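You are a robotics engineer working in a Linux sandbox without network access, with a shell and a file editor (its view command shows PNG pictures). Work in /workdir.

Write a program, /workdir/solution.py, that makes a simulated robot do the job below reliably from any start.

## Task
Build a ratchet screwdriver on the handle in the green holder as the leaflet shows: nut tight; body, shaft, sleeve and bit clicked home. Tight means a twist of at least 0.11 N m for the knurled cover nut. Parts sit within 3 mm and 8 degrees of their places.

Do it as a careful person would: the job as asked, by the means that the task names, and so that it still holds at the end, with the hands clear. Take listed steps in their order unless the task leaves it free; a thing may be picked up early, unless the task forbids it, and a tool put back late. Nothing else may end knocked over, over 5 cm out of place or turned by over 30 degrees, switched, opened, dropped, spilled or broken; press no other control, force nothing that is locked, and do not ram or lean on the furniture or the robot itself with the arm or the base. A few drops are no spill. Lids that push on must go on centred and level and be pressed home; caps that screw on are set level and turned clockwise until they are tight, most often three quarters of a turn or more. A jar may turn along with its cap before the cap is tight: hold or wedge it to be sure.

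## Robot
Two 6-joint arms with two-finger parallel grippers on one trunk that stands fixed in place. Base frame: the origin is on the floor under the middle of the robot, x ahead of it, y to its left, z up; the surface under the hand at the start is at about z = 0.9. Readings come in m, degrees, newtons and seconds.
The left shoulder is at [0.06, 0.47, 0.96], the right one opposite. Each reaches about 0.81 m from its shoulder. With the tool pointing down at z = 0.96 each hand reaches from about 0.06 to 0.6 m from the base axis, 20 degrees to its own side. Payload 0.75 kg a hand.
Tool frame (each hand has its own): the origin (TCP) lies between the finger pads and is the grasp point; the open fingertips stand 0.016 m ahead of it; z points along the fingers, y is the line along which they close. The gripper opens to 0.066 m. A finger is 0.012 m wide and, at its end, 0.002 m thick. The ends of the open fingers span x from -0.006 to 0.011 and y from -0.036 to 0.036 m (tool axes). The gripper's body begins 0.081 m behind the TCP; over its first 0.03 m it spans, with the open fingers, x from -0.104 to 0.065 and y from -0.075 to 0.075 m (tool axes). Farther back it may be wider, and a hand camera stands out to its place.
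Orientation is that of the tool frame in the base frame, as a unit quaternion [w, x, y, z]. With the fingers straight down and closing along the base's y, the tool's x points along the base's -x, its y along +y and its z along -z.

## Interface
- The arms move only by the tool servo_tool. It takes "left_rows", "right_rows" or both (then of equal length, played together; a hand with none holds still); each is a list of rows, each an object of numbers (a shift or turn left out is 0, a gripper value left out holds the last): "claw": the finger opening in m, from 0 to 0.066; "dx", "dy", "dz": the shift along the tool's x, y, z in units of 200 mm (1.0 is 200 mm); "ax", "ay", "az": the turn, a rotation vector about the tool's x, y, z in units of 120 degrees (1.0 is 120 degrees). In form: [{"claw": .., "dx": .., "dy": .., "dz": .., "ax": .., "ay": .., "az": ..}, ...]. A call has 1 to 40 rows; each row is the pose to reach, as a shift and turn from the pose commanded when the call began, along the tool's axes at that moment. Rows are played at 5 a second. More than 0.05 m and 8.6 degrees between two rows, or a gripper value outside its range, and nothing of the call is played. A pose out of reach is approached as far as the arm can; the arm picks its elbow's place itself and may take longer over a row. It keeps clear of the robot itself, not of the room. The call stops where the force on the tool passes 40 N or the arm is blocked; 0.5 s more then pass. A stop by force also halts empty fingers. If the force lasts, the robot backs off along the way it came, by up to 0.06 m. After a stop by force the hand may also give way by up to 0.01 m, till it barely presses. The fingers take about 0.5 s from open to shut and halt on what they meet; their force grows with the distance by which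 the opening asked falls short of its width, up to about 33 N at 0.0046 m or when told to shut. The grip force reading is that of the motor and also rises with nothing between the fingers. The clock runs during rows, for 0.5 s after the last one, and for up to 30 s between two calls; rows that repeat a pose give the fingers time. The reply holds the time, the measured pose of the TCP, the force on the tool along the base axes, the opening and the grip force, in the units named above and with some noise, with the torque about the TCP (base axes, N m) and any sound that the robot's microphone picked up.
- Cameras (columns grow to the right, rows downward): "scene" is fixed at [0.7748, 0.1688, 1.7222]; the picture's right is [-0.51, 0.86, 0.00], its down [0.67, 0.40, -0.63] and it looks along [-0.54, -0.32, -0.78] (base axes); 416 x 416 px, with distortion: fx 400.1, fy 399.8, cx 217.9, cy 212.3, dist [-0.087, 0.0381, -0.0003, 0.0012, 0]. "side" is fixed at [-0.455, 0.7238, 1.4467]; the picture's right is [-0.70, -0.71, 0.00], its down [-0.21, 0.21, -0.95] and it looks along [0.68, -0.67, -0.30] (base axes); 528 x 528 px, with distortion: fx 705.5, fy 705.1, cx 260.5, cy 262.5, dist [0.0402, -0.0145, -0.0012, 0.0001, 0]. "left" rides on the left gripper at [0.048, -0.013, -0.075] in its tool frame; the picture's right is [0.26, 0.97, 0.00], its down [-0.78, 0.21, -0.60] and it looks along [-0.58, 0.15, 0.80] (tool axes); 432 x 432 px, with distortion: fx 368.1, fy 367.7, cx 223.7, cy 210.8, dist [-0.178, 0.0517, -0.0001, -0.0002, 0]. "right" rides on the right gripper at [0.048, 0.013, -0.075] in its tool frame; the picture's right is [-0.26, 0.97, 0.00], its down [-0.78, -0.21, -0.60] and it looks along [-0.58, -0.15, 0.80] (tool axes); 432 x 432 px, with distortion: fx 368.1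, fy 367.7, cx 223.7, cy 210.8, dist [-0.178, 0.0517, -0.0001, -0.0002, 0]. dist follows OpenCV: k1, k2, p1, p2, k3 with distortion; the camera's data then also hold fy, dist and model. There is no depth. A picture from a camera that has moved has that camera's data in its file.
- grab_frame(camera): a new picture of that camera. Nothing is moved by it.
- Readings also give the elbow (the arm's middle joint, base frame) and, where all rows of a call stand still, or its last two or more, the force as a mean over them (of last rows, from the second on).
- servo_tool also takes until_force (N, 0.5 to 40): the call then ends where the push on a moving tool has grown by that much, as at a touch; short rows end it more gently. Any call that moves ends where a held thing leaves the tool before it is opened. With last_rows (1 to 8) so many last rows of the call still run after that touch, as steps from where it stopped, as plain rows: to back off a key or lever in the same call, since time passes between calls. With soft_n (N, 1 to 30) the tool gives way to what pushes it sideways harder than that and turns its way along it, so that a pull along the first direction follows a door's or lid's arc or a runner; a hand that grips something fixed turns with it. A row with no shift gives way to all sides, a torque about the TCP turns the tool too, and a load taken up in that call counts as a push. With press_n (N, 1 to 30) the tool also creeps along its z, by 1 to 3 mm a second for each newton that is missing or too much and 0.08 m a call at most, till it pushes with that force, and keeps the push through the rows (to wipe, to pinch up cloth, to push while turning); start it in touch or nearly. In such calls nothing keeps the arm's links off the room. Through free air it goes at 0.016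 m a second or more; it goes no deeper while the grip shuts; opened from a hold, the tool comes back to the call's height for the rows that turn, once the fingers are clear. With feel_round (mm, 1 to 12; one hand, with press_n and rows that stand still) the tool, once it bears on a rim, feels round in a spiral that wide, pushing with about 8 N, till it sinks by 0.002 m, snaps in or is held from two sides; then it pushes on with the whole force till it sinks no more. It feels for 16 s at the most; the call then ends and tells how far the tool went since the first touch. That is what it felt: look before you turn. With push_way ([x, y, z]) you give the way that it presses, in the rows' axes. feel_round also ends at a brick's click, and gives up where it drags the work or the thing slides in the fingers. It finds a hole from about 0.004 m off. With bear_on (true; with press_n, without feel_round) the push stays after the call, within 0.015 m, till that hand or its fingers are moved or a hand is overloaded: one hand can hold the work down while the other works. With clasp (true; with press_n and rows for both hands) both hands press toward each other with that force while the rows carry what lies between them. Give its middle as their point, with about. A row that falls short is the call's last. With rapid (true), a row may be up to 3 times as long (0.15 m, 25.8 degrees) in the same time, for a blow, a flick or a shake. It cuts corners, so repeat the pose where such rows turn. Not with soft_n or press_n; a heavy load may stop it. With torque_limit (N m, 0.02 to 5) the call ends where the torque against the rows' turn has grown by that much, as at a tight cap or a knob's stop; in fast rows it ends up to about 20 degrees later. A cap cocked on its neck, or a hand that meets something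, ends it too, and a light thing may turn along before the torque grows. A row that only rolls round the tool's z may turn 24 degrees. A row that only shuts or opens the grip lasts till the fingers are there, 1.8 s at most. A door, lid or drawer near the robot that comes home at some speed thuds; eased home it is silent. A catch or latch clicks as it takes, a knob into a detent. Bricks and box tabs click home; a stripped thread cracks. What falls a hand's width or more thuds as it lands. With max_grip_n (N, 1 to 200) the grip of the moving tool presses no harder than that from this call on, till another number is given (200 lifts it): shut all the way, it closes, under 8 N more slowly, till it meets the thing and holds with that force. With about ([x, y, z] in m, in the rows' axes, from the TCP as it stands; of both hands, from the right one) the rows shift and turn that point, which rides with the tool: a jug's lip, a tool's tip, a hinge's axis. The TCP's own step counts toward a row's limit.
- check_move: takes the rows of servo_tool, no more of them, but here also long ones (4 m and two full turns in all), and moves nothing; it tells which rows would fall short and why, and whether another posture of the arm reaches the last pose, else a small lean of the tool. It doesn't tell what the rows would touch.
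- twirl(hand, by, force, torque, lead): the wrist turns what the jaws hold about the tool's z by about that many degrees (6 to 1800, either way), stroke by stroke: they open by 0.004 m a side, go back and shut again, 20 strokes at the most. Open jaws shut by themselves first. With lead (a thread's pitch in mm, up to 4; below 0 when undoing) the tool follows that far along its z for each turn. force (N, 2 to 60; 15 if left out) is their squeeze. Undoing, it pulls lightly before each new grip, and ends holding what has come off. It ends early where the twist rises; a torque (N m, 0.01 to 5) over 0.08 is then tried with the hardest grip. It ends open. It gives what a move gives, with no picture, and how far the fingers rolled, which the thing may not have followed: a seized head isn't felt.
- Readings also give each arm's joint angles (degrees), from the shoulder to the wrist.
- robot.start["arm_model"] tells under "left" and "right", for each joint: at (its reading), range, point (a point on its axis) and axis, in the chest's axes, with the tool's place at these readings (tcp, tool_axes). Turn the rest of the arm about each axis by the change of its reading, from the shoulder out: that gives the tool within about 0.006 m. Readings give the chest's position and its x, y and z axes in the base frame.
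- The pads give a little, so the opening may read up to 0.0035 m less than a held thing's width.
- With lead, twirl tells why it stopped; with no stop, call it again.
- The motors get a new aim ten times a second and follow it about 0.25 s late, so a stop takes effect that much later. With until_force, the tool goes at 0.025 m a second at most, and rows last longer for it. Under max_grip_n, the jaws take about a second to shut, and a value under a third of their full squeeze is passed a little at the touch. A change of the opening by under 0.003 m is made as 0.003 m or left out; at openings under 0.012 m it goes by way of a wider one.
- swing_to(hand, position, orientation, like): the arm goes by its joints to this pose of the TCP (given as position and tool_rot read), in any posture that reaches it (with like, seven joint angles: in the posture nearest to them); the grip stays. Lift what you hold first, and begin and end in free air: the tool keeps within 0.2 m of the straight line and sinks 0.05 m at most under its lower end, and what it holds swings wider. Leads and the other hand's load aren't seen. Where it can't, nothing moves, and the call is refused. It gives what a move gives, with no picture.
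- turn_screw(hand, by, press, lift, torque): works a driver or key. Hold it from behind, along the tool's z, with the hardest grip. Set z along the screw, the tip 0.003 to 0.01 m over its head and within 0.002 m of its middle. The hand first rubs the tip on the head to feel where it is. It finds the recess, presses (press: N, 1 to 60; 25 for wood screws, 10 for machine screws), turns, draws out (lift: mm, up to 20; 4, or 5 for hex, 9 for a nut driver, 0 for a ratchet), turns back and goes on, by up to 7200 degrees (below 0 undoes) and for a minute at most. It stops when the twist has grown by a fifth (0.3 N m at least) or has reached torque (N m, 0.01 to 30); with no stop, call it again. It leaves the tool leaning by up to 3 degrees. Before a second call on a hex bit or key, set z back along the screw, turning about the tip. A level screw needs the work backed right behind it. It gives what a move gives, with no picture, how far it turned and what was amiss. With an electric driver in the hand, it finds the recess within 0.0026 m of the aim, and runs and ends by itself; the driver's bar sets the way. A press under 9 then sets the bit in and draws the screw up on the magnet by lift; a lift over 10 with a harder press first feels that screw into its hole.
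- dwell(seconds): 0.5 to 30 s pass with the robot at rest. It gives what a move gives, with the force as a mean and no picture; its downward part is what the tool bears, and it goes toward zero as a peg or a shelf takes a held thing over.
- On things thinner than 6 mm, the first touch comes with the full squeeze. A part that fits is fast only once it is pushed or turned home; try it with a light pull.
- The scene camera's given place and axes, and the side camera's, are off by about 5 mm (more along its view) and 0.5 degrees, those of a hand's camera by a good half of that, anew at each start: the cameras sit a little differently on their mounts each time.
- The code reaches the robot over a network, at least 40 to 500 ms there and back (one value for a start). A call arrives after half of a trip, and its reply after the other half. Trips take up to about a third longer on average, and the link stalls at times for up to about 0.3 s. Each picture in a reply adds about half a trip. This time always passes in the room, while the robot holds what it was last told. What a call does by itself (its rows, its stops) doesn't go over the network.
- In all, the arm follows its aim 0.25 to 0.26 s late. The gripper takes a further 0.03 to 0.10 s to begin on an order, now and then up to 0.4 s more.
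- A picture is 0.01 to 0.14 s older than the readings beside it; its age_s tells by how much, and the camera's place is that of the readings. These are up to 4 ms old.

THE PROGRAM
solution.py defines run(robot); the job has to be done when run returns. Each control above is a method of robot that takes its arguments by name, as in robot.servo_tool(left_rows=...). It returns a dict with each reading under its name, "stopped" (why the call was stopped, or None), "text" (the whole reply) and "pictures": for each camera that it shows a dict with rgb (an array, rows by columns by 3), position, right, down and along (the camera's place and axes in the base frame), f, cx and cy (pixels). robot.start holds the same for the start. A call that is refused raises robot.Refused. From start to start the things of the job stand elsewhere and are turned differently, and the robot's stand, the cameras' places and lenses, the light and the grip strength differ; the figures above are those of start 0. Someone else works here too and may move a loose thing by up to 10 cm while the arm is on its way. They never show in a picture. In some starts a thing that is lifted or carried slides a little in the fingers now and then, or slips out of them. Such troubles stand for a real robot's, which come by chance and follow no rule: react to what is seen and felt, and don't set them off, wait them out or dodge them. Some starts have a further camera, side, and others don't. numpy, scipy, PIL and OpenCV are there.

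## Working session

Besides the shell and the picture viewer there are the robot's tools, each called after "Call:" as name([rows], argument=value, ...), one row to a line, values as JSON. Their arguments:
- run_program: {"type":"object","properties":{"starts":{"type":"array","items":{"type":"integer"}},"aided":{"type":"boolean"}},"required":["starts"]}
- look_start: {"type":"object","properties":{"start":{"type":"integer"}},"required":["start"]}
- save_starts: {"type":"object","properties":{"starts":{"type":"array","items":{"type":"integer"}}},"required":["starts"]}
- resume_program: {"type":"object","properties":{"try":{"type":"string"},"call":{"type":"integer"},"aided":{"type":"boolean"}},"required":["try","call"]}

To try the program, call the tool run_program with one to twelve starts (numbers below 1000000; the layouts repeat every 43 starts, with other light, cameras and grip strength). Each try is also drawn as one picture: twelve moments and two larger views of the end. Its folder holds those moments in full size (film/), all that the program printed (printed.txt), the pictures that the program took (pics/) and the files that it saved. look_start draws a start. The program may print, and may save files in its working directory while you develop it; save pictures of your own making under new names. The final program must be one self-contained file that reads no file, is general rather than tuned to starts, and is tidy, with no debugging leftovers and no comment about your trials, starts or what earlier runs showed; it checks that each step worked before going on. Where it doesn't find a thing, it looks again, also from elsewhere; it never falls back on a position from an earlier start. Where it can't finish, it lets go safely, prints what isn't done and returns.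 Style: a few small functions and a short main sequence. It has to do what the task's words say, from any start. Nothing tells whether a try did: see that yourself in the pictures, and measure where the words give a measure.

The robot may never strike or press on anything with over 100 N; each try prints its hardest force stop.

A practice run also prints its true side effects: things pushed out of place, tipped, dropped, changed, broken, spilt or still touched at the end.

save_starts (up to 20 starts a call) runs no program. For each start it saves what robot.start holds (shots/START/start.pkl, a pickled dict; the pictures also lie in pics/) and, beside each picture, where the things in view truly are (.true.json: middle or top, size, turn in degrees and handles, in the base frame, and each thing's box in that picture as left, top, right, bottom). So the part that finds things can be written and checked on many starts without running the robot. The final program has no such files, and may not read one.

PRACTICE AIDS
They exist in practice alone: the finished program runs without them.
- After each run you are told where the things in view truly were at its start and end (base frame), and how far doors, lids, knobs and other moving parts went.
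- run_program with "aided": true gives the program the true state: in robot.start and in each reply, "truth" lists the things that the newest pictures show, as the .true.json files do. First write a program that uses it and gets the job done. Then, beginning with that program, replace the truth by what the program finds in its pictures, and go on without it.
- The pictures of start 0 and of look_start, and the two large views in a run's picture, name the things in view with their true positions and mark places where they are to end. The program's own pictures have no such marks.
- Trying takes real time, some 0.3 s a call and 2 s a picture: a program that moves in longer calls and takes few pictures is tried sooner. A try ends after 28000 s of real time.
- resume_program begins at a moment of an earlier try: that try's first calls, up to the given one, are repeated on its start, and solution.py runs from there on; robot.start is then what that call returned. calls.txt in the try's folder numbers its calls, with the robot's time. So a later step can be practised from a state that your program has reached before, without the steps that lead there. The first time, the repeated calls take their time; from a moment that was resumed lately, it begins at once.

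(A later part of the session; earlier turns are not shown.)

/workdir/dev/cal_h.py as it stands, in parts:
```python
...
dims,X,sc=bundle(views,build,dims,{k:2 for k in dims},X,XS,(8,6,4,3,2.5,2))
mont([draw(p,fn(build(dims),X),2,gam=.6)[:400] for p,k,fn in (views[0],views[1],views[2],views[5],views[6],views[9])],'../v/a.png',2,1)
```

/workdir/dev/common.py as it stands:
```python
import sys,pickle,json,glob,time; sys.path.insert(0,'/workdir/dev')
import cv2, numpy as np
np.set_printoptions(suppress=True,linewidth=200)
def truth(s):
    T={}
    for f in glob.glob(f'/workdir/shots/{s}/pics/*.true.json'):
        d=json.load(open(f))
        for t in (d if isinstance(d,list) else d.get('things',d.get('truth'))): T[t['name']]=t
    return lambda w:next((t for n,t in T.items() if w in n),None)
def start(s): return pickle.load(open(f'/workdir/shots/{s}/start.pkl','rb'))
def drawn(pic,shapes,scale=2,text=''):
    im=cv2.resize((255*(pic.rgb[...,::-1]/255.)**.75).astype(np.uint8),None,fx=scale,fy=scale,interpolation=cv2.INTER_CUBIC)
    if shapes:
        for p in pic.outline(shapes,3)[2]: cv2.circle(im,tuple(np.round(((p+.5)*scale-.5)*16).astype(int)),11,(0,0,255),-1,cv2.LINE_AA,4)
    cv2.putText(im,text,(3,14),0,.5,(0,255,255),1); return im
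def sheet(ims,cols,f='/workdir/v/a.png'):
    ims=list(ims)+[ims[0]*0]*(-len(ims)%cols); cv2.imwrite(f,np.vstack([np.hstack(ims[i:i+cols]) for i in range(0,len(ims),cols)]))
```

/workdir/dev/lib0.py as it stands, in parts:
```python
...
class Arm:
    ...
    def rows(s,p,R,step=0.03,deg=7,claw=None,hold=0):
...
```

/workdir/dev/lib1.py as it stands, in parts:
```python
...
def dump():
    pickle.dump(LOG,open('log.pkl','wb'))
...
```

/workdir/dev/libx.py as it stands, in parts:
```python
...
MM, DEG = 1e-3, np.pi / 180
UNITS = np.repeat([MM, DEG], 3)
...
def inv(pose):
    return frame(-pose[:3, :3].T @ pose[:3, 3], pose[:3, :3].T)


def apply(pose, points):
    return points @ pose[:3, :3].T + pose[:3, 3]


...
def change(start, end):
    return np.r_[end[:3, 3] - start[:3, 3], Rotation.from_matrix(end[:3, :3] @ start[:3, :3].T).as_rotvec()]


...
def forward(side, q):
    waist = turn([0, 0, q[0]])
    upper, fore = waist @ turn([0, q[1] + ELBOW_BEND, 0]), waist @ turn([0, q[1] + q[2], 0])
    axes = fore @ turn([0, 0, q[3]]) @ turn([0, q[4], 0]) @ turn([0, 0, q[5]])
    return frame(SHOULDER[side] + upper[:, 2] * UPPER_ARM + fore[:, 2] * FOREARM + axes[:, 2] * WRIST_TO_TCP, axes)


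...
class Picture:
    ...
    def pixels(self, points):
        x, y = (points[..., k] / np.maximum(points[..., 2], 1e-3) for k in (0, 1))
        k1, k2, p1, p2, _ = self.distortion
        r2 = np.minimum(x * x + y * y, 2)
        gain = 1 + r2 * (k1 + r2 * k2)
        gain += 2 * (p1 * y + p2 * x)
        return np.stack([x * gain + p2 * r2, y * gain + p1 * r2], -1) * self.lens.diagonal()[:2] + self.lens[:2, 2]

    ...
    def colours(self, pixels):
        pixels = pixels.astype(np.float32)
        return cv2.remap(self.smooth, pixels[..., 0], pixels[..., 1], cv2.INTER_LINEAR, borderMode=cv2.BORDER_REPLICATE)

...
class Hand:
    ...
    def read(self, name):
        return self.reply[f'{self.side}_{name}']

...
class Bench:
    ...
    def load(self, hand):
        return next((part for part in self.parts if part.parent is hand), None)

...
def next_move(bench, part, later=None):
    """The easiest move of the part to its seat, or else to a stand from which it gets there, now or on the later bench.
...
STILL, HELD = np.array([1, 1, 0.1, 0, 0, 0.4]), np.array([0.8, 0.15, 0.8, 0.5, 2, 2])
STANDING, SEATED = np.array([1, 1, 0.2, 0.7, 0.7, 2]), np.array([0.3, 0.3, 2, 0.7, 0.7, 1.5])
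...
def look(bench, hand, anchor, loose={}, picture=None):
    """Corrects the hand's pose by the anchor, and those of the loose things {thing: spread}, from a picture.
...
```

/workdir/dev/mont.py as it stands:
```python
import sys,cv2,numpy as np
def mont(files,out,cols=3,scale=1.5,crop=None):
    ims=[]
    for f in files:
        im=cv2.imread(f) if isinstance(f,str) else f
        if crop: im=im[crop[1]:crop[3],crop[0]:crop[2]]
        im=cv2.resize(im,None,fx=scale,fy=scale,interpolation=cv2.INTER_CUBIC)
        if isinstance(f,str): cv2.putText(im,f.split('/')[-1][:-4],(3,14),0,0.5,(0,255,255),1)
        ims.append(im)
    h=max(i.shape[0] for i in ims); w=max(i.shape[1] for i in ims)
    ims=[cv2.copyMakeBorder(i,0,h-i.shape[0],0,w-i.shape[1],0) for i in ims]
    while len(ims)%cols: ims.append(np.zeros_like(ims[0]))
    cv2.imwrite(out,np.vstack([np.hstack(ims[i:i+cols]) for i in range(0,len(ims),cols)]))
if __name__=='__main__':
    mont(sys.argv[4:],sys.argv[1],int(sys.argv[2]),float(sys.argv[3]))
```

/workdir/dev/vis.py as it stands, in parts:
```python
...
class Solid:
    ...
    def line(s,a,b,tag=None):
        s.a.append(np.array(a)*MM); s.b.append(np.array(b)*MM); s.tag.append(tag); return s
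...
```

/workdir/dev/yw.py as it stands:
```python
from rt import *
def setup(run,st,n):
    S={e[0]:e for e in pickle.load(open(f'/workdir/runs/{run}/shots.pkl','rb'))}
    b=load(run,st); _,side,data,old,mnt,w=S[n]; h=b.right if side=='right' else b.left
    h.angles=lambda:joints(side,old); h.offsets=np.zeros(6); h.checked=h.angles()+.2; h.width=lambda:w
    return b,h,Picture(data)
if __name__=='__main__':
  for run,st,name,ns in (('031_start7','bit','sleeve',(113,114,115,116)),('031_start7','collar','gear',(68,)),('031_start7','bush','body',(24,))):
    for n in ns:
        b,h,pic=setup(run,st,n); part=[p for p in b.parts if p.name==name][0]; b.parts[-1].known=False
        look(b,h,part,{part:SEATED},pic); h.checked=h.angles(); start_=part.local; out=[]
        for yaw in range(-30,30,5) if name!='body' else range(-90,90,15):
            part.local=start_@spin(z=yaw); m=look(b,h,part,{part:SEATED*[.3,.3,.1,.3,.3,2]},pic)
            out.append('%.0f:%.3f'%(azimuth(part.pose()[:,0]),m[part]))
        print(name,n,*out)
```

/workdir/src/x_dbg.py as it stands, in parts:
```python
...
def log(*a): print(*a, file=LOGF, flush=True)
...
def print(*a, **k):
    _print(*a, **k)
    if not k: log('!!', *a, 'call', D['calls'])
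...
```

View /workdir/v/a.png

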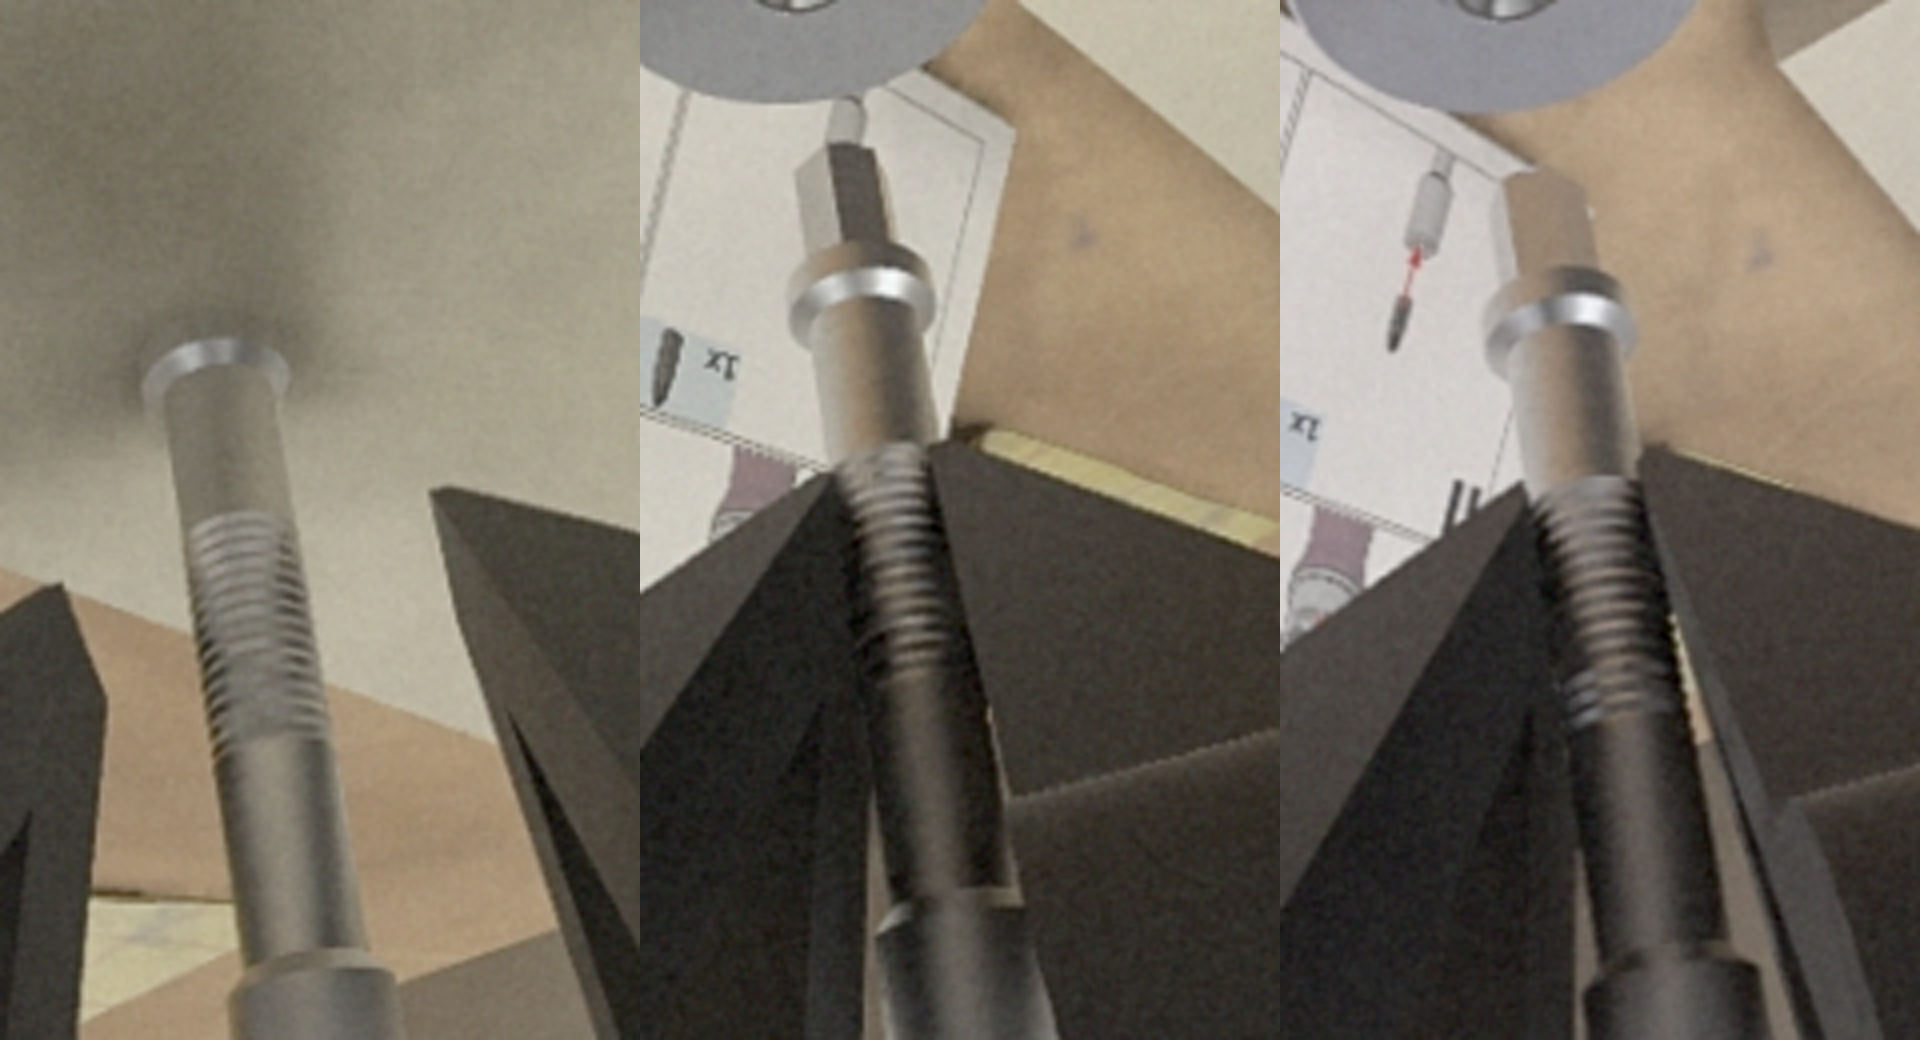

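```bash
cd /workdir/dev; cat > sh1.py <<'E'
from yw import *
import re
D=[]
for s in (0,1,2,3,6,9,11,12,14):
    run=f'034_start{s}'; L=open(f'/workdir/runs/{run}/log.txt').read(); L=L[L.index('MOUNT shaft'):]
    rack=[int(x) for x in re.findall(r'look (\d+) r',L[:L.index('picked')])]
    held=re.findall(r'look (\d+) r.*gear:.* y(-?\d+) t(\d+)',L[L.index('picked'):])[:2]
    b=load(run,'shaft'); m=next_move(b,b.parts[7])
    for n,yaw,tilt in held:
        b,h,pic=setup(run,'shaft',int(n)); p=b.parts[7]; p.parent,p.local=h,inv(m.hold)
        look(b,h,b.parts[4],{p:HELD},pic); mm=look(b,h,b.parts[4],{p:HELD/2},pic)
        D.append((run,int(n),inv(h.mount)@p.local,inv(m.hold),int(yaw),int(tilt),'held')); print(run,n,round(mm[p],2),yaw,tilt,flush=True)
    for n in rack[1:]:
        b,h,pic=setup(run,'shaft',n); p=b.parts[7]; look(b,h,p,{p:STANDING},pic)
        D.append((run,n,inv(h.pose()@h.mount)@p.pose(),None,0,0,'rack'))
pickle.dump(D,open('sh1.pkl','wb'))
E
python sh1.py | tr '\n' ';'; cat > sh2.py <<'E'
from yw import *
D=pickle.load(open('sh1.pkl','rb')); zs=np.arange(-4,78,.1); rows=[]; cache={}
for kind in ('rack','held'):
  for run,n,pose,_,_,_,k in D:
    if k!=kind: continue
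    if run not in cache: cache={run:{e[0]:e for e in pickle.load(open(f'/workdir/runs/{run}/shots.pkl','rb'))}}
    pic=Picture(cache[run][n][2]); eye=inv(pose)[:3,3]; a=np.arctan2(eye[1],eye[0])+np.linspace(-.5,.5,12)
    r=np.interp(zs,[8,8.1,12,13.5,58.4,60],[3.4,5.5,5.5,4,4,5.3])
    P=np.stack([r*np.cos(a)[:,None],r*np.sin(a)[:,None],zs+0*a[:,None]],-1)*MM
    rows.append(pic.colours(pic.pixels(apply(pose,P)))-25); rows.append(np.zeros((2,len(zs),3)))
im=np.clip(np.vstack(rows),0,255); im=(255*(im/255)**.7).astype(np.uint8)[...,::-1]
im=cv2.resize(im,None,fx=2.3,fy=1.6); im=np.vstack([np.full((30,im.shape[1],3),255,np.uint8),im])
for z in range(-4,78,2):
    x=int((z+4)*23+1); cv2.line(im,(x,18),(x,34),(0,0,255),1); cv2.putText(im,str(z),(x-6,14),0,.4,(0,0,0))
cv2.imwrite('../v/a.png',im)
E
python sh2.py
```

```text
034_start0 164 0.66 -91 1;034_start0 165 0.63 -90 1;034_start1 106 0.8 -89 1;034_start1 107 0.73 -88 1;034_start2 97 0.66 -89 0;034_start2 98 0.76 -90 1;034_start3 115 0.51 -119 1;034_start3 116 0.52 -119 1;034_start6 143 0.67 -91 1;034_start6 144 0.7 -91 0;034_start9 124 0.59 -92 1;034_start9 125 0.55 -94 2;034_start11 119 0.78 -90 1;034_start11 120 0.75 -91 1;034_start12 113 0.52 -90 1;034_start12 114 0.54 -92 1;034_start14 116 0.52 -90 1;034_start14 117 0.5 -89 1;
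```

View /workdir/v/a.png

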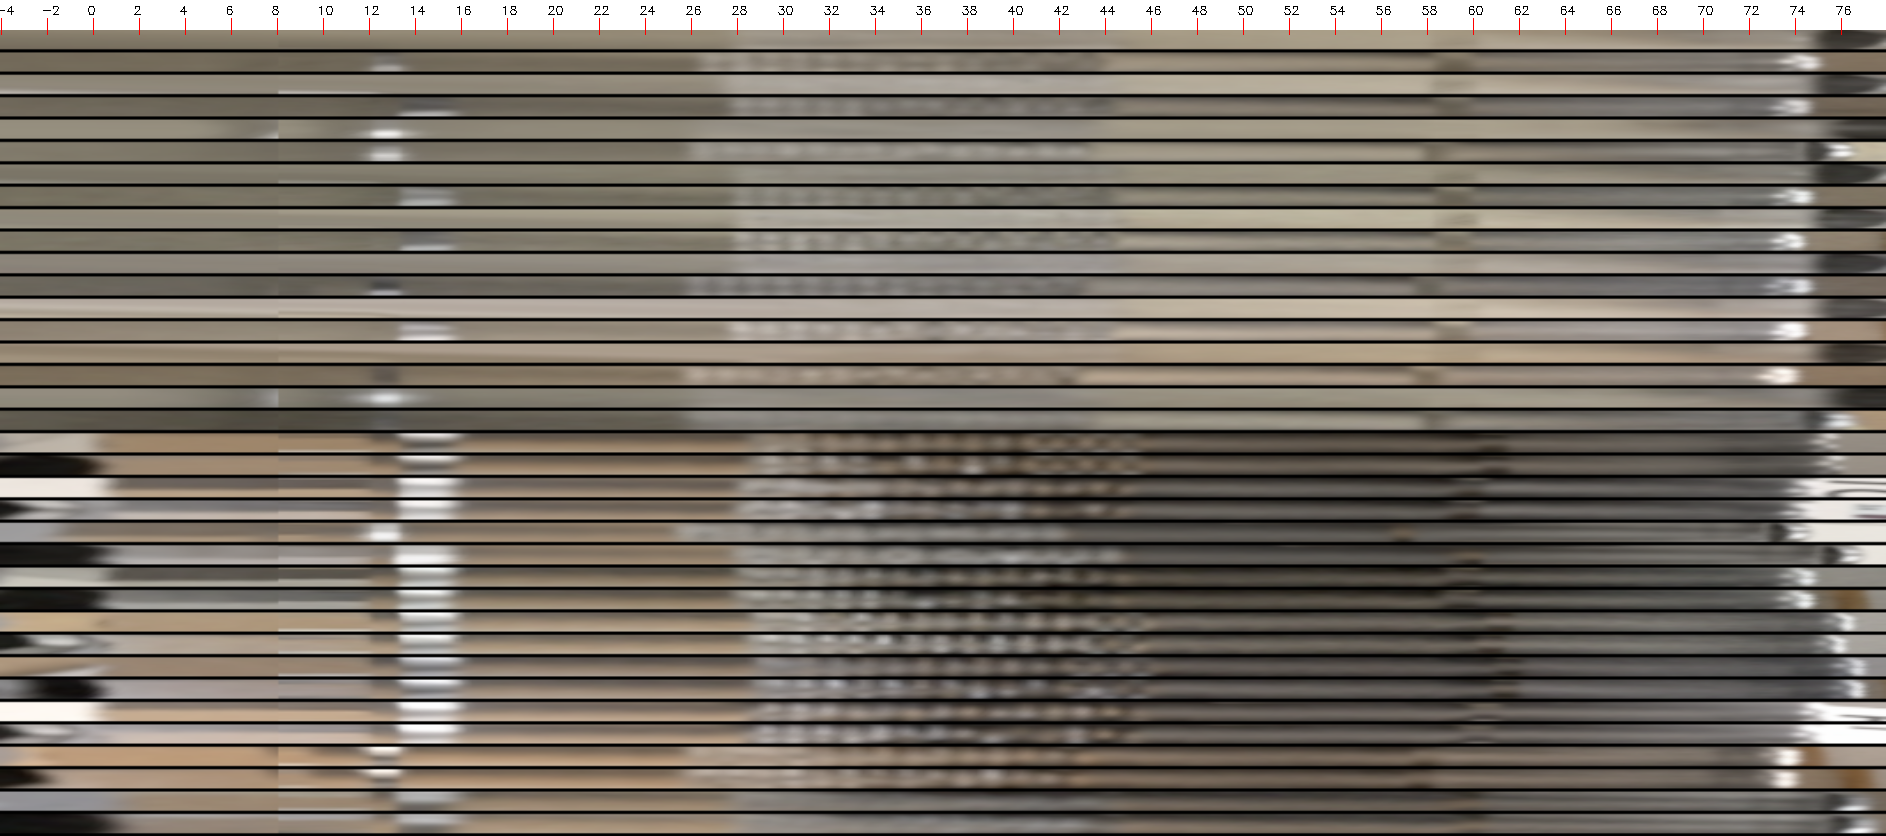

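```bash
cd /workdir/runs; sed -n '/^MOUNT bush/,/^DONE bush/p' 034_start0/log.txt | grep -v among | cut -c1-150 | awk 'NR>8 && NR<26'; echo ...;  sed -n '/^MOUNT bush/,/^DONE bush/p' 034_start0/log.txt | grep -E "^ plan|^!!|^ found|release|picked|<|sink" | cut -c1-135; echo; sed -n '/^MOUNT magnet/,/^DONE magnet/p' 034_start1/log.txt | cut -c1-150 | head -40
```

```text
  release [-0.1 0.9 0.3 1.5 -0.1 -0.2] F[-0.9, 2.2, 3.3] w13.3
 plan bush right cost 12 lean 10 10 w14 to body up [0.375, -0.177, 1.019] [63, 25, 82, -2, 63, 9] [43, 7, 85, 0, 78, -2] 0s
   look 52 r d3.6 [-0.9 0.1 0.5 -0.1 0.0 -0.0] 0.72  bush:0.65 [0.2 -0.1 -0.1 -0.3 0.4 0.0] T [0.287, -0.02] y-110 t0 z0.9
   look 53 r d0.8 [0.2 0.2 -0.0 0.1 -0.0 0.0] 0.67  bush:0.61 [-0.1 -0.0 -0.0 -0.1 0.1 0.0] T [0.287, -0.02] y-110 t0 z0.9
   look 54 r d0.6 [0.1 -0.0 -0.3 -0.0 0.0 -0.0] 0.66  bush:0.62 [-0.1 0.0 -0.0 -0.2 0.1 0.0] T [0.287, -0.02] y-110 t0 z0.9
  picked F[2.0, 3.6, 0.3] w13.3
   look 55 r d3.4 [0.1 -0.1 0.5 -0.1 0.2 0.1] 0.65/0.65 body:0.58 bush:0.70 [-0.2 -0.1 -0.2 -0.0 0.3 -0.2] T [0.374, -0.169] y-120 t1 z1.057
   look 56 r d0.8 [-0.1 0.5 0.0 0.1 -0.1 -0.0] 0.66/0.66 body:0.64 bush:0.63 [0.0 -0.0 -0.0 -0.0 -0.4 -0.0] T [0.374, -0.17] y-121 t1 z1.046
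     enter [-0.2 0.9 -1.2 -0.5 0.6 0.3] F[0.3, 0.3, 5.0] w13.3 10
     sink [0.7 1.6 2.6 0.9 -1.0 0.1] F[2.0, 2.4, 10.5] w13.3 3
   look 57 r d0.7 [-0.0 -0.3 0.1 0.0 -0.0 -0.1] 0.68/0.69 body:0.67 bush:0.70 [-0.0 -0.0 0.1 -0.0 0.3 -0.1] T [0.374, -0.169] y-121 t2 z1.038
   look 58 r d1.0 [0.2 -0.5 -0.1 -0.1 0.1 -0.1] 0.63/0.64 body:0.56 bush:0.69 [0.0 -0.0 -0.0 0.0 0.1 -0.0] T [0.373, -0.169] y-121 t1 z1.058
   look 59 r d0.8 [-0.2 0.4 0.2 0.0 -0.0 0.0] 0.65/0.66 body:0.62 bush:0.63 [0.0 0.0 -0.0 0.0 -0.3 0.0] T [0.373, -0.17] y-121 t1 z1.046
     enter [-0.2 1.2 -1.1 -0.2 0.7 -0.1] F[-2.3, -1.7, 0.6] w13.3 6
     sink [0.1 1.5 2.7 0.9 -0.7 0.1] F[0.1, 1.1, 7.9] w13.3 3
   look 60 r d0.7 [0.2 -0.2 -0.0 0.0 -0.1 -0.0] 0.69/0.69 body:0.68 bush:0.70 [-0.0 -0.0 0.1 -0.0 0.3 -0.0] T [0.374, -0.169] y-121 t2 z1.038
   look 61 r d1.0 [0.2 -0.1 -0.0 -0.1 0.1 0.0] 0.64/0.64 body:0.58 bush:0.69 [0.0 -0.0 -0.1 0.0 0.1 -0.0] T [0.374, -0.17] y-121 t0 z1.057
...
 plan bush left cost 63 lean 10 10 w14 to table up [0.29, -0.027, 0.9] [-41, 8, 103, -1, 60, 4] [-65, 35, 66, 0, 70, 0] 21s
  picked F[1.7, -1.5, -0.2] w13.3
  release [-0.1 0.9 0.3 1.5 -0.1 -0.2] F[-0.9, 2.2, 3.3] w13.3
 plan bush right cost 12 lean 10 10 w14 to body up [0.375, -0.177, 1.019] [63, 25, 82, -2, 63, 9] [43, 7, 85, 0, 78, -2] 0s
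  picked F[2.0, 3.6, 0.3] w13.3
     sink [0.7 1.6 2.6 0.9 -1.0 0.1] F[2.0, 2.4, 10.5] w13.3 3
     sink [0.1 1.5 2.7 0.9 -0.7 0.1] F[0.1, 1.1, 7.9] w13.3 3
     sink [0.3 1.9 2.2 1.0 -0.9 0.1] F[0.5, 0.3, 9.6] w13.3 3
     sink [0.6 1.8 2.4 1.0 -0.8 0.1] F[1.8, 1.7, 10.3] w13.3 3
     sink [0.8 0.1 2.5 0.8 -0.8 -0.0] F[4.1, 2.7, 10.3] w13.3 3
     sink [0.3 1.3 2.1 0.8 -0.7 0.1] F[2.2, 2.3, 9.4] w13.3 3
     sink [0.3 1.4 3.0 1.1 -0.9 0.1] F[0.3, 0.7, 9.5] w13.4 3
     sink [0.1 1.4 2.2 1.0 -0.8 0.1] F[2.1, 2.7, 8.5] w13.4 3
     sink [0.1 1.5 2.6 1.0 -0.7 0.0] F[1.1, 0.8, 9.1] w13.4 3
     sink [-0.2 1.1 2.1 1.0 -0.7 0.0] F[0.1, 2.5, 7.6] w13.4 3
     sink [1.2 1.6 2.4 1.0 -1.0 0.0] F[2.5, 3.4, 10.2] w13.3 3
!! the bush does not go in call 366
  release [1.6 1.2 -1.3 -0.5 0.6 -0.2] F[-1.4, -2.9, 7.8] w13.3
 found [ 0.333 -0.286  0.898] T [0.331, -0.282] y-136 t0 z0.9
 plan bush right cost 14 lean 6 4 w14 to body up [0.375, -0.176, 1.019] [34, -3, 121, 1, 55, -2] [43, 12, 79, 0, 85, -1] 0s
  picked F[1.1, 0.7, -1.4] w13.3
     sink [0.3 0.2 -0.6 0.1 0.1 -0.1] F[4.8, 4.6, 3.6] w13.3 1
  release [0.3 0.4 15.9 -0.1 0.1 -0.3] F[4.8, 4.6, 3.6] w13.3

MOUNT magnet call 514 clock 1124.0 real 989
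 plan magnet right cost 38 lean 20 20 w6 to shaft up [0.426, -0.224, 1.106] [53, 37, 58, 3, 65, -8] [37, 5, 73, -7, 84, 21] 0s
   look 113 r d4.0 [2.5 5.5 1.0 -0.7 1.9 0.4] 0.53/0.44  magnet:0.35 [-0.5 -0.5 -0.0 0.2 -0.1 -0.0] T [0.404, 0.017] y-74 t0 z0.921
!! the magnet is not where it was call 516
 recover [None, None] [15.0, 16.9]
MOUNT magnet call 519 clock 1137.9 real 995
 find magnet
   look 114 l d2.4 [-0.8 3.4 -0.3 0.3 -0.1 -0.7] 0.46/0.49 board:0.59 magnet:0.64 [0.7 1.2 -2.1 -2.3 0.0 -0.1] T [0.404, 0.017] y-74 t0 z0.921
   look 115 l d0.5 [0.0 0.0 0.1 0.0 0.0 -0.0] 0.49/0.51 board:0.59 magnet:0.68 [0.0 -0.0 0.0 0.0 -0.0 0.0] T [0.404, 0.017] y-74 t0 z0.921
    among 67 [0.0 -0.0 0.3 0.1 -0.0 0.0] yaw 16
 found [0.408 0.014 0.919] T [0.404, 0.017] y-74 t0 z0.921
 plan magnet right cost 55 lean 24 25 w6 to shaft up [0.422, -0.221, 1.106] [54, 35, 64, 2, 58, -8] [32, 0, 80, 6, 76, -14] 0s
   look 116 r d1.5 [0.0 0.0 0.0 0.0 0.0 0.0] 0.04/0.11  magnet:0.28 [0.0 0.0 0.0 0.0 0.0 0.0] T [0.404, 0.017] y-74 t0 z0.921
!! the magnet is not where it was call 527
 recover [None, None] [15.0, 65.9]
MOUNT magnet call 530 clock 1179.4 real 1018
 find magnet
   look 117 l d0.8 [0.2 0.2 0.4 -0.1 0.1 -0.1] 0.48/0.47 board:0.55 magnet:0.83 [1.2 -1.6 2.2 0.4 0.0 0.0] T [0.404, 0.017] y-74 t0 z0.921
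   look 118 l d0.5 [0.0 0.1 0.0 -0.0 0.0 -0.0] 0.49/0.49 board:0.56 magnet:0.83 [0.0 0.0 -0.0 -0.0 0.0 -0.0] T [0.404, 0.017] y-74 t0 z0.921
    among 82 [0.1 0.0 0.0 -0.0 0.0 -0.0] yaw 16
 found [0.41  0.013 0.921] T [0.404, 0.017] y-74 t0 z0.921
 plan magnet right cost 37 lean 24 25 w6 to shaft up [0.422, -0.222, 1.106] [53, 34, 64, 2, 57, -9] [32, 0, 80, 6, 76, -14] 0s
   look 119 r d1.5 [0.0 0.0 0.0 0.0 0.0 0.0] 0.03/0.12  magnet:0.24 [0.0 0.0 0.0 0.0 0.0 0.0] T [0.404, 0.017] y-74 t0 z0.921
!! the magnet is not where it was call 538
 recover [None, None] [15.0, 65.9]
MOUNT magnet call 541 clock 1221.3 real 1041
 find magnet
   look 120 l d0.8 [0.5 0.1 0.1 -0.1 -0.1 -0.1] 0.49/0.49 board:0.57 magnet:0.86 [0.1 -0.2 -0.2 -0.0 -0.2 0.0] T [0.404, 0.017] y-74 t0 z0.921
   look 121 l d0.5 [0.1 0.0 -0.0 -0.0 0.0 -0.0] 0.49/0.50 board:0.58 magnet:0.85 [0.0 0.0 0.0 -0.0 0.0 -0.0] T [0.404, 0.017] y-74 t0 z0.921
    among 85 [0.1 0.0 0.0 -0.0 0.0 -0.0] yaw 16
 found [0.41  0.013 0.921] T [0.404, 0.017] y-74 t0 z0.921
 plan magnet right cost 38 lean 24 25 w6 to shaft up [0.421, -0.221, 1.106] [54, 34, 65, 2, 57, -9] [32, 0, 80, 6, 76, -14] 0s
   look 122 r d1.5 [0.0 0.0 0.0 0.0 0.0 0.0] 0.03/0.14  magnet:0.27 [0.0 0.0 0.0 0.0 0.0 0.0] T [0.404, 0.017] y-74 t0 z0.921
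!! the magnet is not where it was call 549
 recover [None, None] [15.0, 65.9]
MOUNT magnet call 552 clock 1262.3 real 1061
 find magnet
   look 123 l d1.0 [-0.1 -0.2 0.3 -0.0 -0.0 -0.0] 0.50/0.50 board:0.59 magnet:0.82 [-0.4 -0.4 -0.4 0.1 -0.1 0.0] T [0.404, 0.017] y-74 t0 z0.921
   look 124 l d0.5 [0.0 -0.0 -0.0 0.0 -0.0 0.0] 0.50 board:0.59 magnet:0.88 [-0.0 -0.0 0.0 0.0 -0.0 0.0] T [0.404, 0.017] y-74 t0 z0.921
    among 89 [-0.0 -0.0 -0.0 0.0 -0.1 0.0] yaw 16
```

```bash
cd /workdir; python dev/mont.py v/a.png 4 0.55 runs/034_start1/113magnet.jpg runs/034_start1/114magnet.jpg runs/034_start1/116magnet.jpg runs/034_start1/125magnet.jpg runs/034_start0/055bush.jpg runs/034_start0/056bush.jpg runs/034_start0/057bush.jpg runs/034_start0/060bush.jpg; sed -n '/^MOUNT magnet/,/^DONE magnet/p' runs/034_start1/log.txt | cut -c1-150 | sed -n '41,48p'
```

```text
 found [0.41  0.013 0.921] T [0.404, 0.017] y-74 t0 z0.921
 plan magnet right cost 41 lean 19 20 w6 to shaft up [0.422, -0.221, 1.106] [54, 38, 57, 1, 66, -8] [38, 5, 73, -8, 84, 22] 0s
   look 125 r d1.2 [-0.8 -1.1 -0.7 -0.1 -0.1 -0.1] 0.56/0.62  magnet:0.84 [3.5 3.9 0.2 0.1 1.1 -0.2] T [0.404, 0.017] y-74 t0 z0.921
   look 126 r d0.7 [-0.5 0.2 0.4 0.1 -0.2 0.1] 0.62  magnet:0.75 [-0.0 0.1 0.0 -0.0 0.0 -0.0] T [0.404, 0.017] y-74 t0 z0.921
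   look 127 r d0.7 [0.1 -0.4 -0.4 -0.1 -0.2 -0.2] 0.57  magnet:0.76 [0.3 -0.3 -0.0 0.0 0.0 -0.0] T [0.404, 0.017] y-74 t0 z0.921
  picked F[-1.0, -1.1, -1.0] w4.6
   look 128 r d4.0 [-3.4 2.5 0.4 0.1 0.7 -1.2] 0.67 shaft:0.67 magnet:-1.00 [-0.2 0.0 -0.1 0.1 0.2 0.1] T [0.419, -0.217] y-117 t0 z1.133
   look 129 r d1.0 [-0.1 0.1 -0.2 0.1 0.1 0.1] 0.68 shaft:0.66 magnet:-1.00 [-0.0 0.0 0.0 0.0 -0.0 0.0] T [0.423, -0.219] y-116 t1 z1.121
```

View /workdir/v/a.png

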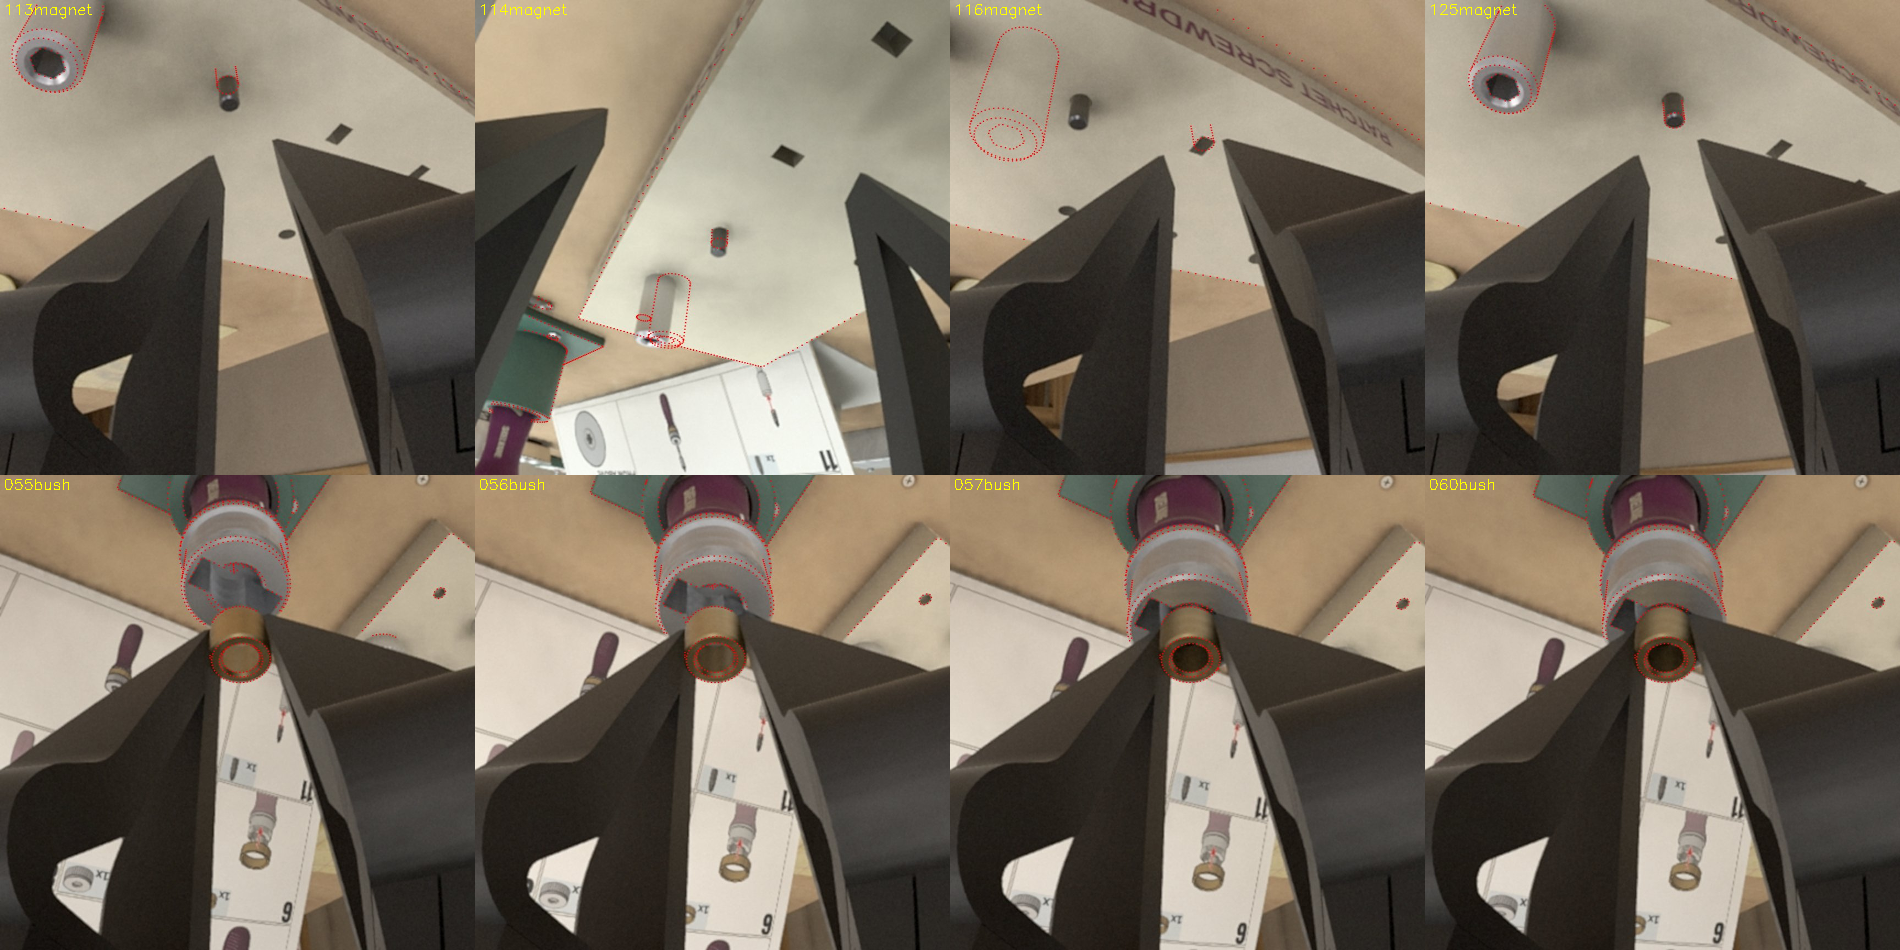

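```bash
cd /workdir/dev; python - <<'E'
from rt import *
b=load('034_start1','magnet1'); h=b.right
np.set_printoptions(suppress=True,linewidth=200,precision=1)
for k,(q,o) in enumerate(h.memory):
    d=change(forward('right',q),forward('right',q+o))/UNITS
    if k<14 or abs(d[:3]).max()>14 or k>len(h.memory)-3: print(k,(q/DEG).round(),o/DEG,d)
print(b.parts[9].local[:3,3]*1000,b.parts[8].local[:3,3]*1000)
E
grep -n "sleeve" ../runs/034_start1/log.txt | head -5 | cut -c1-170; sed -n '1,32p' ../runs/034_start1/log.txt | cut -c1-170
```

```text
0 [ 45.  -1.  75.   0. 107.  45.] [-0.5 -0.2  0.2 -1.  -0.4  0.3] [ 4.8 -4.3 -0.2 -0.4 -0.9 -1.1]
1 [ 45.  -1.  75.   0. 107.  45.] [-0.5 -0.2  0.2 -1.  -0.4  0.3] [ 4.8 -4.3 -0.2 -0.4 -0.9 -1.1]
2 [ 65.  21.  45.   1. 114.  43.] [-0.8 -0.  -0.2 -0.5  0.1 -0. ] [ 7.2 -3.5  1.1 -0.1 -0.5 -1. ]
3 [50.  7. 86.  2. 77. -5.] [-0.7  0.  -0.3 -0.6  0.3 -0. ] [ 5.6 -4.5  1.2 -0.4 -0.4 -0.7]
4 [50. 19. 87. -4. 72. 63.] [-0.3  0.   0.3 -1.6 -0.7  0.9] [ 6.7 -4.  -1.2 -0.6 -1.4 -0.7]
5 [50. 19. 87. -4. 72. 63.] [-0.3  0.1  0.2 -1.6 -0.7  0.9] [ 6.8 -4.  -1.  -0.6 -1.4 -0.7]
6 [50. 19. 87. -4. 72. 63.] [-0.3  0.   0.2 -1.6 -0.7  0.9] [ 6.7 -4.  -1.  -0.6 -1.4 -0.7]
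7 [50. 19. 87. -4. 72. 63.] [-0.3  0.   0.2 -1.6 -0.7  0.9] [ 6.7 -4.  -1.  -0.6 -1.4 -0.7]
8 [60. 30. 61. -2. 79. 15.] [-0.5 -0.2  0.1 -0.6 -0.1  0.4] [ 5.8 -3.9  1.2 -0.1 -0.5 -0.9]
9 [60. 30. 64. -2. 75. 14.] [-0.5 -0.2  0.1 -0.6 -0.1  0.4] [ 5.8 -3.7  1.  -0.1 -0.5 -0.9]
10 [60. 31. 67. -2. 73. 14.] [-0.5 -0.2  0.1 -0.6 -0.1  0.4] [ 6.  -3.7  1.  -0.1 -0.5 -0.8]
11 [ 34.  10.  75.   2.  86. -11.] [-0.4 -0.3  0.7 -0.7 -0.9  0.6] [ 3.3 -4.3 -1.1 -0.3 -0.8 -1. ]
12 [ 33.  10.  77.   3.  85. -12.] [-0.4 -0.3  0.6 -0.8 -0.8  0.6] [ 3.2 -4.5 -0.7 -0.3 -0.8 -1.1]
13 [ 33.   9.  82.   3.  80. -12.] [-0.3 -0.4  0.7 -0.8 -1.   0.7] [ 3.1 -4.4 -0.9 -0.2 -0.9 -1. ]
53 [43. 33. 60.  2. 62. -4.] [-3.6  0.4 -0.7  0.2 -0.3 -1.6] [ 27.6 -24.8   0.6   0.   -0.8  -2.1]
54 [47. 33. 64.  1. 59. -2.] [-3.6  0.3 -0.6  0.  -0.3 -1.5] [ 28.3 -23.7   0.8  -0.   -0.8  -2.2]
55 [47. 33. 67.  1. 56. -2.] [-3.6  0.4 -0.7 -0.  -0.2 -1.5] [ 28.7 -23.7   0.9  -0.1  -0.9  -2.2]
81 [ 32.   8.  65.   7.  90. -19.] [-0.6 -0.2  0.6 -0.3 -0.7  0.2] [ 3.6 -4.2 -1.3  0.  -0.3 -1. ]
82 [54. 37. 53.  3. 70. -8.] [-0.8  3.5 -6.9  0.8  5.  -0.1] [ 8.3  1.7  1.8 -0.8  1.6 -0.4]
[-30. -70.   0.] [-30.5 -25.5  -4. ]
256:MOUNT sleeve call 599 clock 1367.1 real 1102
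257: plan sleeve right cost 10 lean 20 20 w15 to shaft up [0.421, -0.222, 1.103] [52, 30, 67, -3, 62, 7] [35, 4, 73, -2, 83, 5] 0s
258:   look 132 r d3.8 [-3.8 2.9 1.7 -0.1 0.6 -0.8] 0.58  sleeve:0.53 [-4.5 -1.6 -0.1 0.6 -1.1 0.0] T [0.412, -0.03] y-74 t0 z0.925
259:   look 133 r d1.2 [-0.5 -0.7 -1.1 0.1 -0.4 0.1] 0.70  sleeve:0.62 [-0.4 -0.4 0.0 0.0 0.1 -0.0] T [0.412, -0.03] y-74 t0 z0.925
260:   look 134 r d0.7 [-0.3 -0.1 -0.5 0.1 -0.1 0.0] 0.72  sleeve:0.67 [-0.5 -0.4 0.0 -0.1 0.4 -0.0] T [0.412, -0.03] y-74 t0 z0.925
   sight 1 0.66 0.65 0.49 0.49 0.48 0.51 ([0.436, -0.233, 0.9], np.float64(1.0), 0) 4s
   look 2 r d6.0 [4.8 -4.3 -0.2 -0.4 -0.9 -1.1] 0.72  holder:0.74 [-8.5 7.6 0.0 0.0 0.0 -0.3] T [0.423, -0.22] y-90 t0 z0.908
   sight 3 0.69 0.69 0.74 0.75 0.75 0.73 ([0.651, -0.235, 0.9], np.float64(1.0), 1) 3s
   look 4 r d0.5 [0.0 -0.0 0.0 -0.0 -0.0 0.0] 0.64 holder:0.73 leaflet:0.52 [-9.4 -22.6 0.0 0.0 0.0 -1.0] T [0.64, -0.25] y-90 t0 z0.9
   sight 5 0.40 0.23 0.24 0.24 0.24 0.39 ([0.435, 0.042, 0.925], np.float64(1.0), 17) 40s
   look 6 r d3.8 [0.4 -0.9 1.1 0.0 0.5 0.3] 0.66  board:0.88 [-2.9 2.0 0.0 0.0 0.0 -0.4] T [0.426, 0.05] y-74 t0 z0.9
   look 7 l d6.0 [10.8 1.2 2.2 -0.2 2.5 -2.2] 0.65  board:0.91 T [0.426, 0.05] y-74 t0 z0.9
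 find bit
   look 8 r d4.0 [-0.2 -0.0 1.3 -0.0 0.5 0.1] 0.67  board:0.85 T [0.426, 0.05] y-74 t0 z0.9
   sight 9 0.23 0.22 0.24 0.19 0.21 0.22 ([0.374, -0.127, 0.9], np.float64(1.0), 44) 5s
   sight 10 0.60 0.40 0.50 0.33 0.53 0.58 ([0.387, -0.159, 0.903], np.float64(0.0), 7) 3s
   sight 11 0.32 0.27 0.23 0.25 0.28 0.19 ([0.435, -0.172, 0.9], np.float64(1.0), 28) 2s
   sight 12 0.35 0.35 0.19 0.21 0.23 0.17 ([0.384, -0.191, 0.903], np.float64(0.0), -89) 3s
   sight 13 0.20 0.19 0.19 0.20 0.14 0.15 ([0.481, 0.058, 0.928], np.float64(0.0), -61) 2s
   look 14 r d4.0 [0.9 0.5 -2.6 -0.2 -1.0 -0.1] 0.67  board:0.86 T [0.426, 0.05] y-74 t0 z0.9
   sight 15 0.58 0.59 0.58 0.51 0.59 0.27 ([0.388, -0.157, 0.903], np.float64(0.0), 6) 6s
   sight 16 0.27 0.25 0.17 0.31 0.31 0.20 ([0.422, -0.168, 0.903], np.float64(0.0), -179) 4s
   look 17 r d0.5 [0.0 0.1 0.2 -0.0 -0.0 0.0] 0.69  bit:0.74 [0.4 -0.9 -0.1 0.1 -0.8 0.7] T [0.395, -0.152] y97 t90 z0.9
   look 18 r d0.5 [-0.0 0.0 0.0 0.0 0.0 0.0] 0.69  bit:0.74 [0.0 -0.0 -0.1 -0.0 -0.1 0.0] T [0.395, -0.152] y97 t90 z0.9
    among 74 [0.0 -0.0 -0.1 -0.0 -0.1 0.1] yaw 5
 found [ 0.388 -0.158  0.903] T [0.395, -0.152] y97 t90 z0.9
 plan bit right cost 271 lean 30 29 w8 to table  [0.416, 0.034, 0.928] [52, 13, 107, -31, 43, 65] [54, 38, 59, 4, 53, -8] 97s
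 plan bit right cost 271 lean 30 29 w8 to table  [0.416, 0.034, 0.928] [52, 13, 107, -31, 43, 65] [54, 38, 59, 4, 53, -8] 80s
MOUNT body call 21 clock 69.0 real 322
 plan body left cost 60 lean 15 15 w31 to table up [0.343, -0.015, 0.9] [-40, 19, 86, -1, 60, 4] [-60, 33, 64, 0, 68, 0] 22s
   look 19 l d4.0 [-8.5 -1.6 -3.7 0.1 0.0 -0.6] 0.64  body:0.59 [0.2 0.1 -0.1 0.4 -0.3 0.2] T [0.426, 0.154] y-74 t0 z0.905
   look 20 l d0.7 [-0.2 -0.2 0.6 -0.1 -0.0 0.0] 0.63  body:0.60 [0.1 -0.0 0.0 -0.0 -0.1 0.0] T [0.426, 0.154] y-74 t0 z0.905
   look 21 l d0.8 [-0.4 -0.2 0.2 0.1 0.1 -0.0] 0.66  body:0.66 [0.0 -0.0 -0.0 0.0 -0.0 -0.1] T [0.426, 0.154] y-74 t0 z0.905
  picked F[3.8, -3.0, 0.0] w29.6
   look 22 l d3.4 [1.2 1.7 3.7 -0.2 -0.1 -0.0] 0.72 board:0.88 body:0.72 [-0.2 0.1 0.1 0.1 -0.7 0.1] T [0.337, -0.007] y-89 t0 z0.921
   look 23 l d0.6 [-0.0 0.1 -0.1 0.0 0.0 -0.0] 0.72 board:0.87 body:0.70 [0.0 0.1 -0.1 -0.1 0.0 -0.0] T [0.335, -0.009] y-89 t0 z0.908
  release [-1.6 -0.3 -0.7 0.7 0.3 0.3] F[-0.9, 2.4, 0.9] w29.6
```

```bash
cd /workdir; sed -n '/^MOUNT collar/,/^MOUNT nut/p' runs/034_start1/log.txt | cut -c1-170 | head -14; grep -h "beige" runs/034_start1/*.txt | head -3 | cut -c1-200;  python dev/mont.py v/a.png 3 0.7 $(ls runs/034_start1/*collar.jpg | head -3)
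```

```text
MOUNT collar call 289 clock 658.3 real 719
 plan collar right cost 44 lean 25 25 w38 to body up [0.426, -0.224, 1.018] [49, 41, 53, -1, 61, 3] [35, 0, 98, -2, 57, 5] 0s
   look 77 r d4.0 [-1.2 1.0 0.5 -0.3 -0.1 -0.1] 0.64  collar:0.65 [-0.0 0.1 -0.0 -0.3 0.2 0.0] T [0.471, 0.003] y-74 t0 z0.925
   look 78 r d0.8 [-0.2 -0.2 -0.3 0.0 0.1 -0.0] 0.64  collar:0.64 [-0.1 0.0 0.0 -0.1 -0.1 0.0] T [0.471, 0.003] y-74 t0 z0.925
   look 79 r d0.7 [0.2 -0.2 -0.2 0.1 -0.0 0.1] 0.59  collar:0.59 [-0.0 -0.2 -0.0 0.2 0.0 -0.0] T [0.471, 0.003] y-74 t0 z0.925
  picked F[2.3, 3.9, -0.5] w38.0
   look 80 r d4.0 [0.4 -0.0 -0.0 0.0 0.1 0.0] 0.64 body:0.65 collar:0.61 [0.0 -0.0 -0.1 -0.2 -0.3 -0.0] T [0.422, -0.219] y-89 t1 z1.061
   look 81 r d0.7 [0.3 0.2 0.5 -0.1 0.0 0.0] 0.63/0.64 body:0.69 collar:0.61 [0.0 0.0 -0.0 -0.1 0.1 0.0] T [0.422, -0.221] y-89 t0 z1.046
     enter [1.2 0.5 -4.9 -0.9 1.2 -0.0] F[3.2, 3.0, 0.7] w38.0 4
     sink [1.7 0.6 1.1 0.5 -0.7 -0.1] F[3.5, 3.0, 5.0] w38.0 8
   look 82 r d1.0 [-0.2 0.2 -0.3 0.2 -0.1 -0.0] 0.63/0.63 body:0.73 collar:0.51 [0.3 -0.0 -0.3 0.1 1.8 -0.2] T [0.424, -0.219] y-89 t1 z1.019
  release [0.1 0.3 0.9 -0.2 -0.0 -0.7] F[3.5, 3.0, 5.0] w38.0
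   look 83 r d0.9 [0.2 0.3 0.3 -0.1 0.1 -0.0] 0.60  collar:0.53 [-0.5 0.1 1.4 -0.2 0.5 -0.0] T [0.423, -0.22] y-89 t0 z1.019
DONE collar yaw 1 T [0.423, -0.22] y-89 t0 z1.019
```

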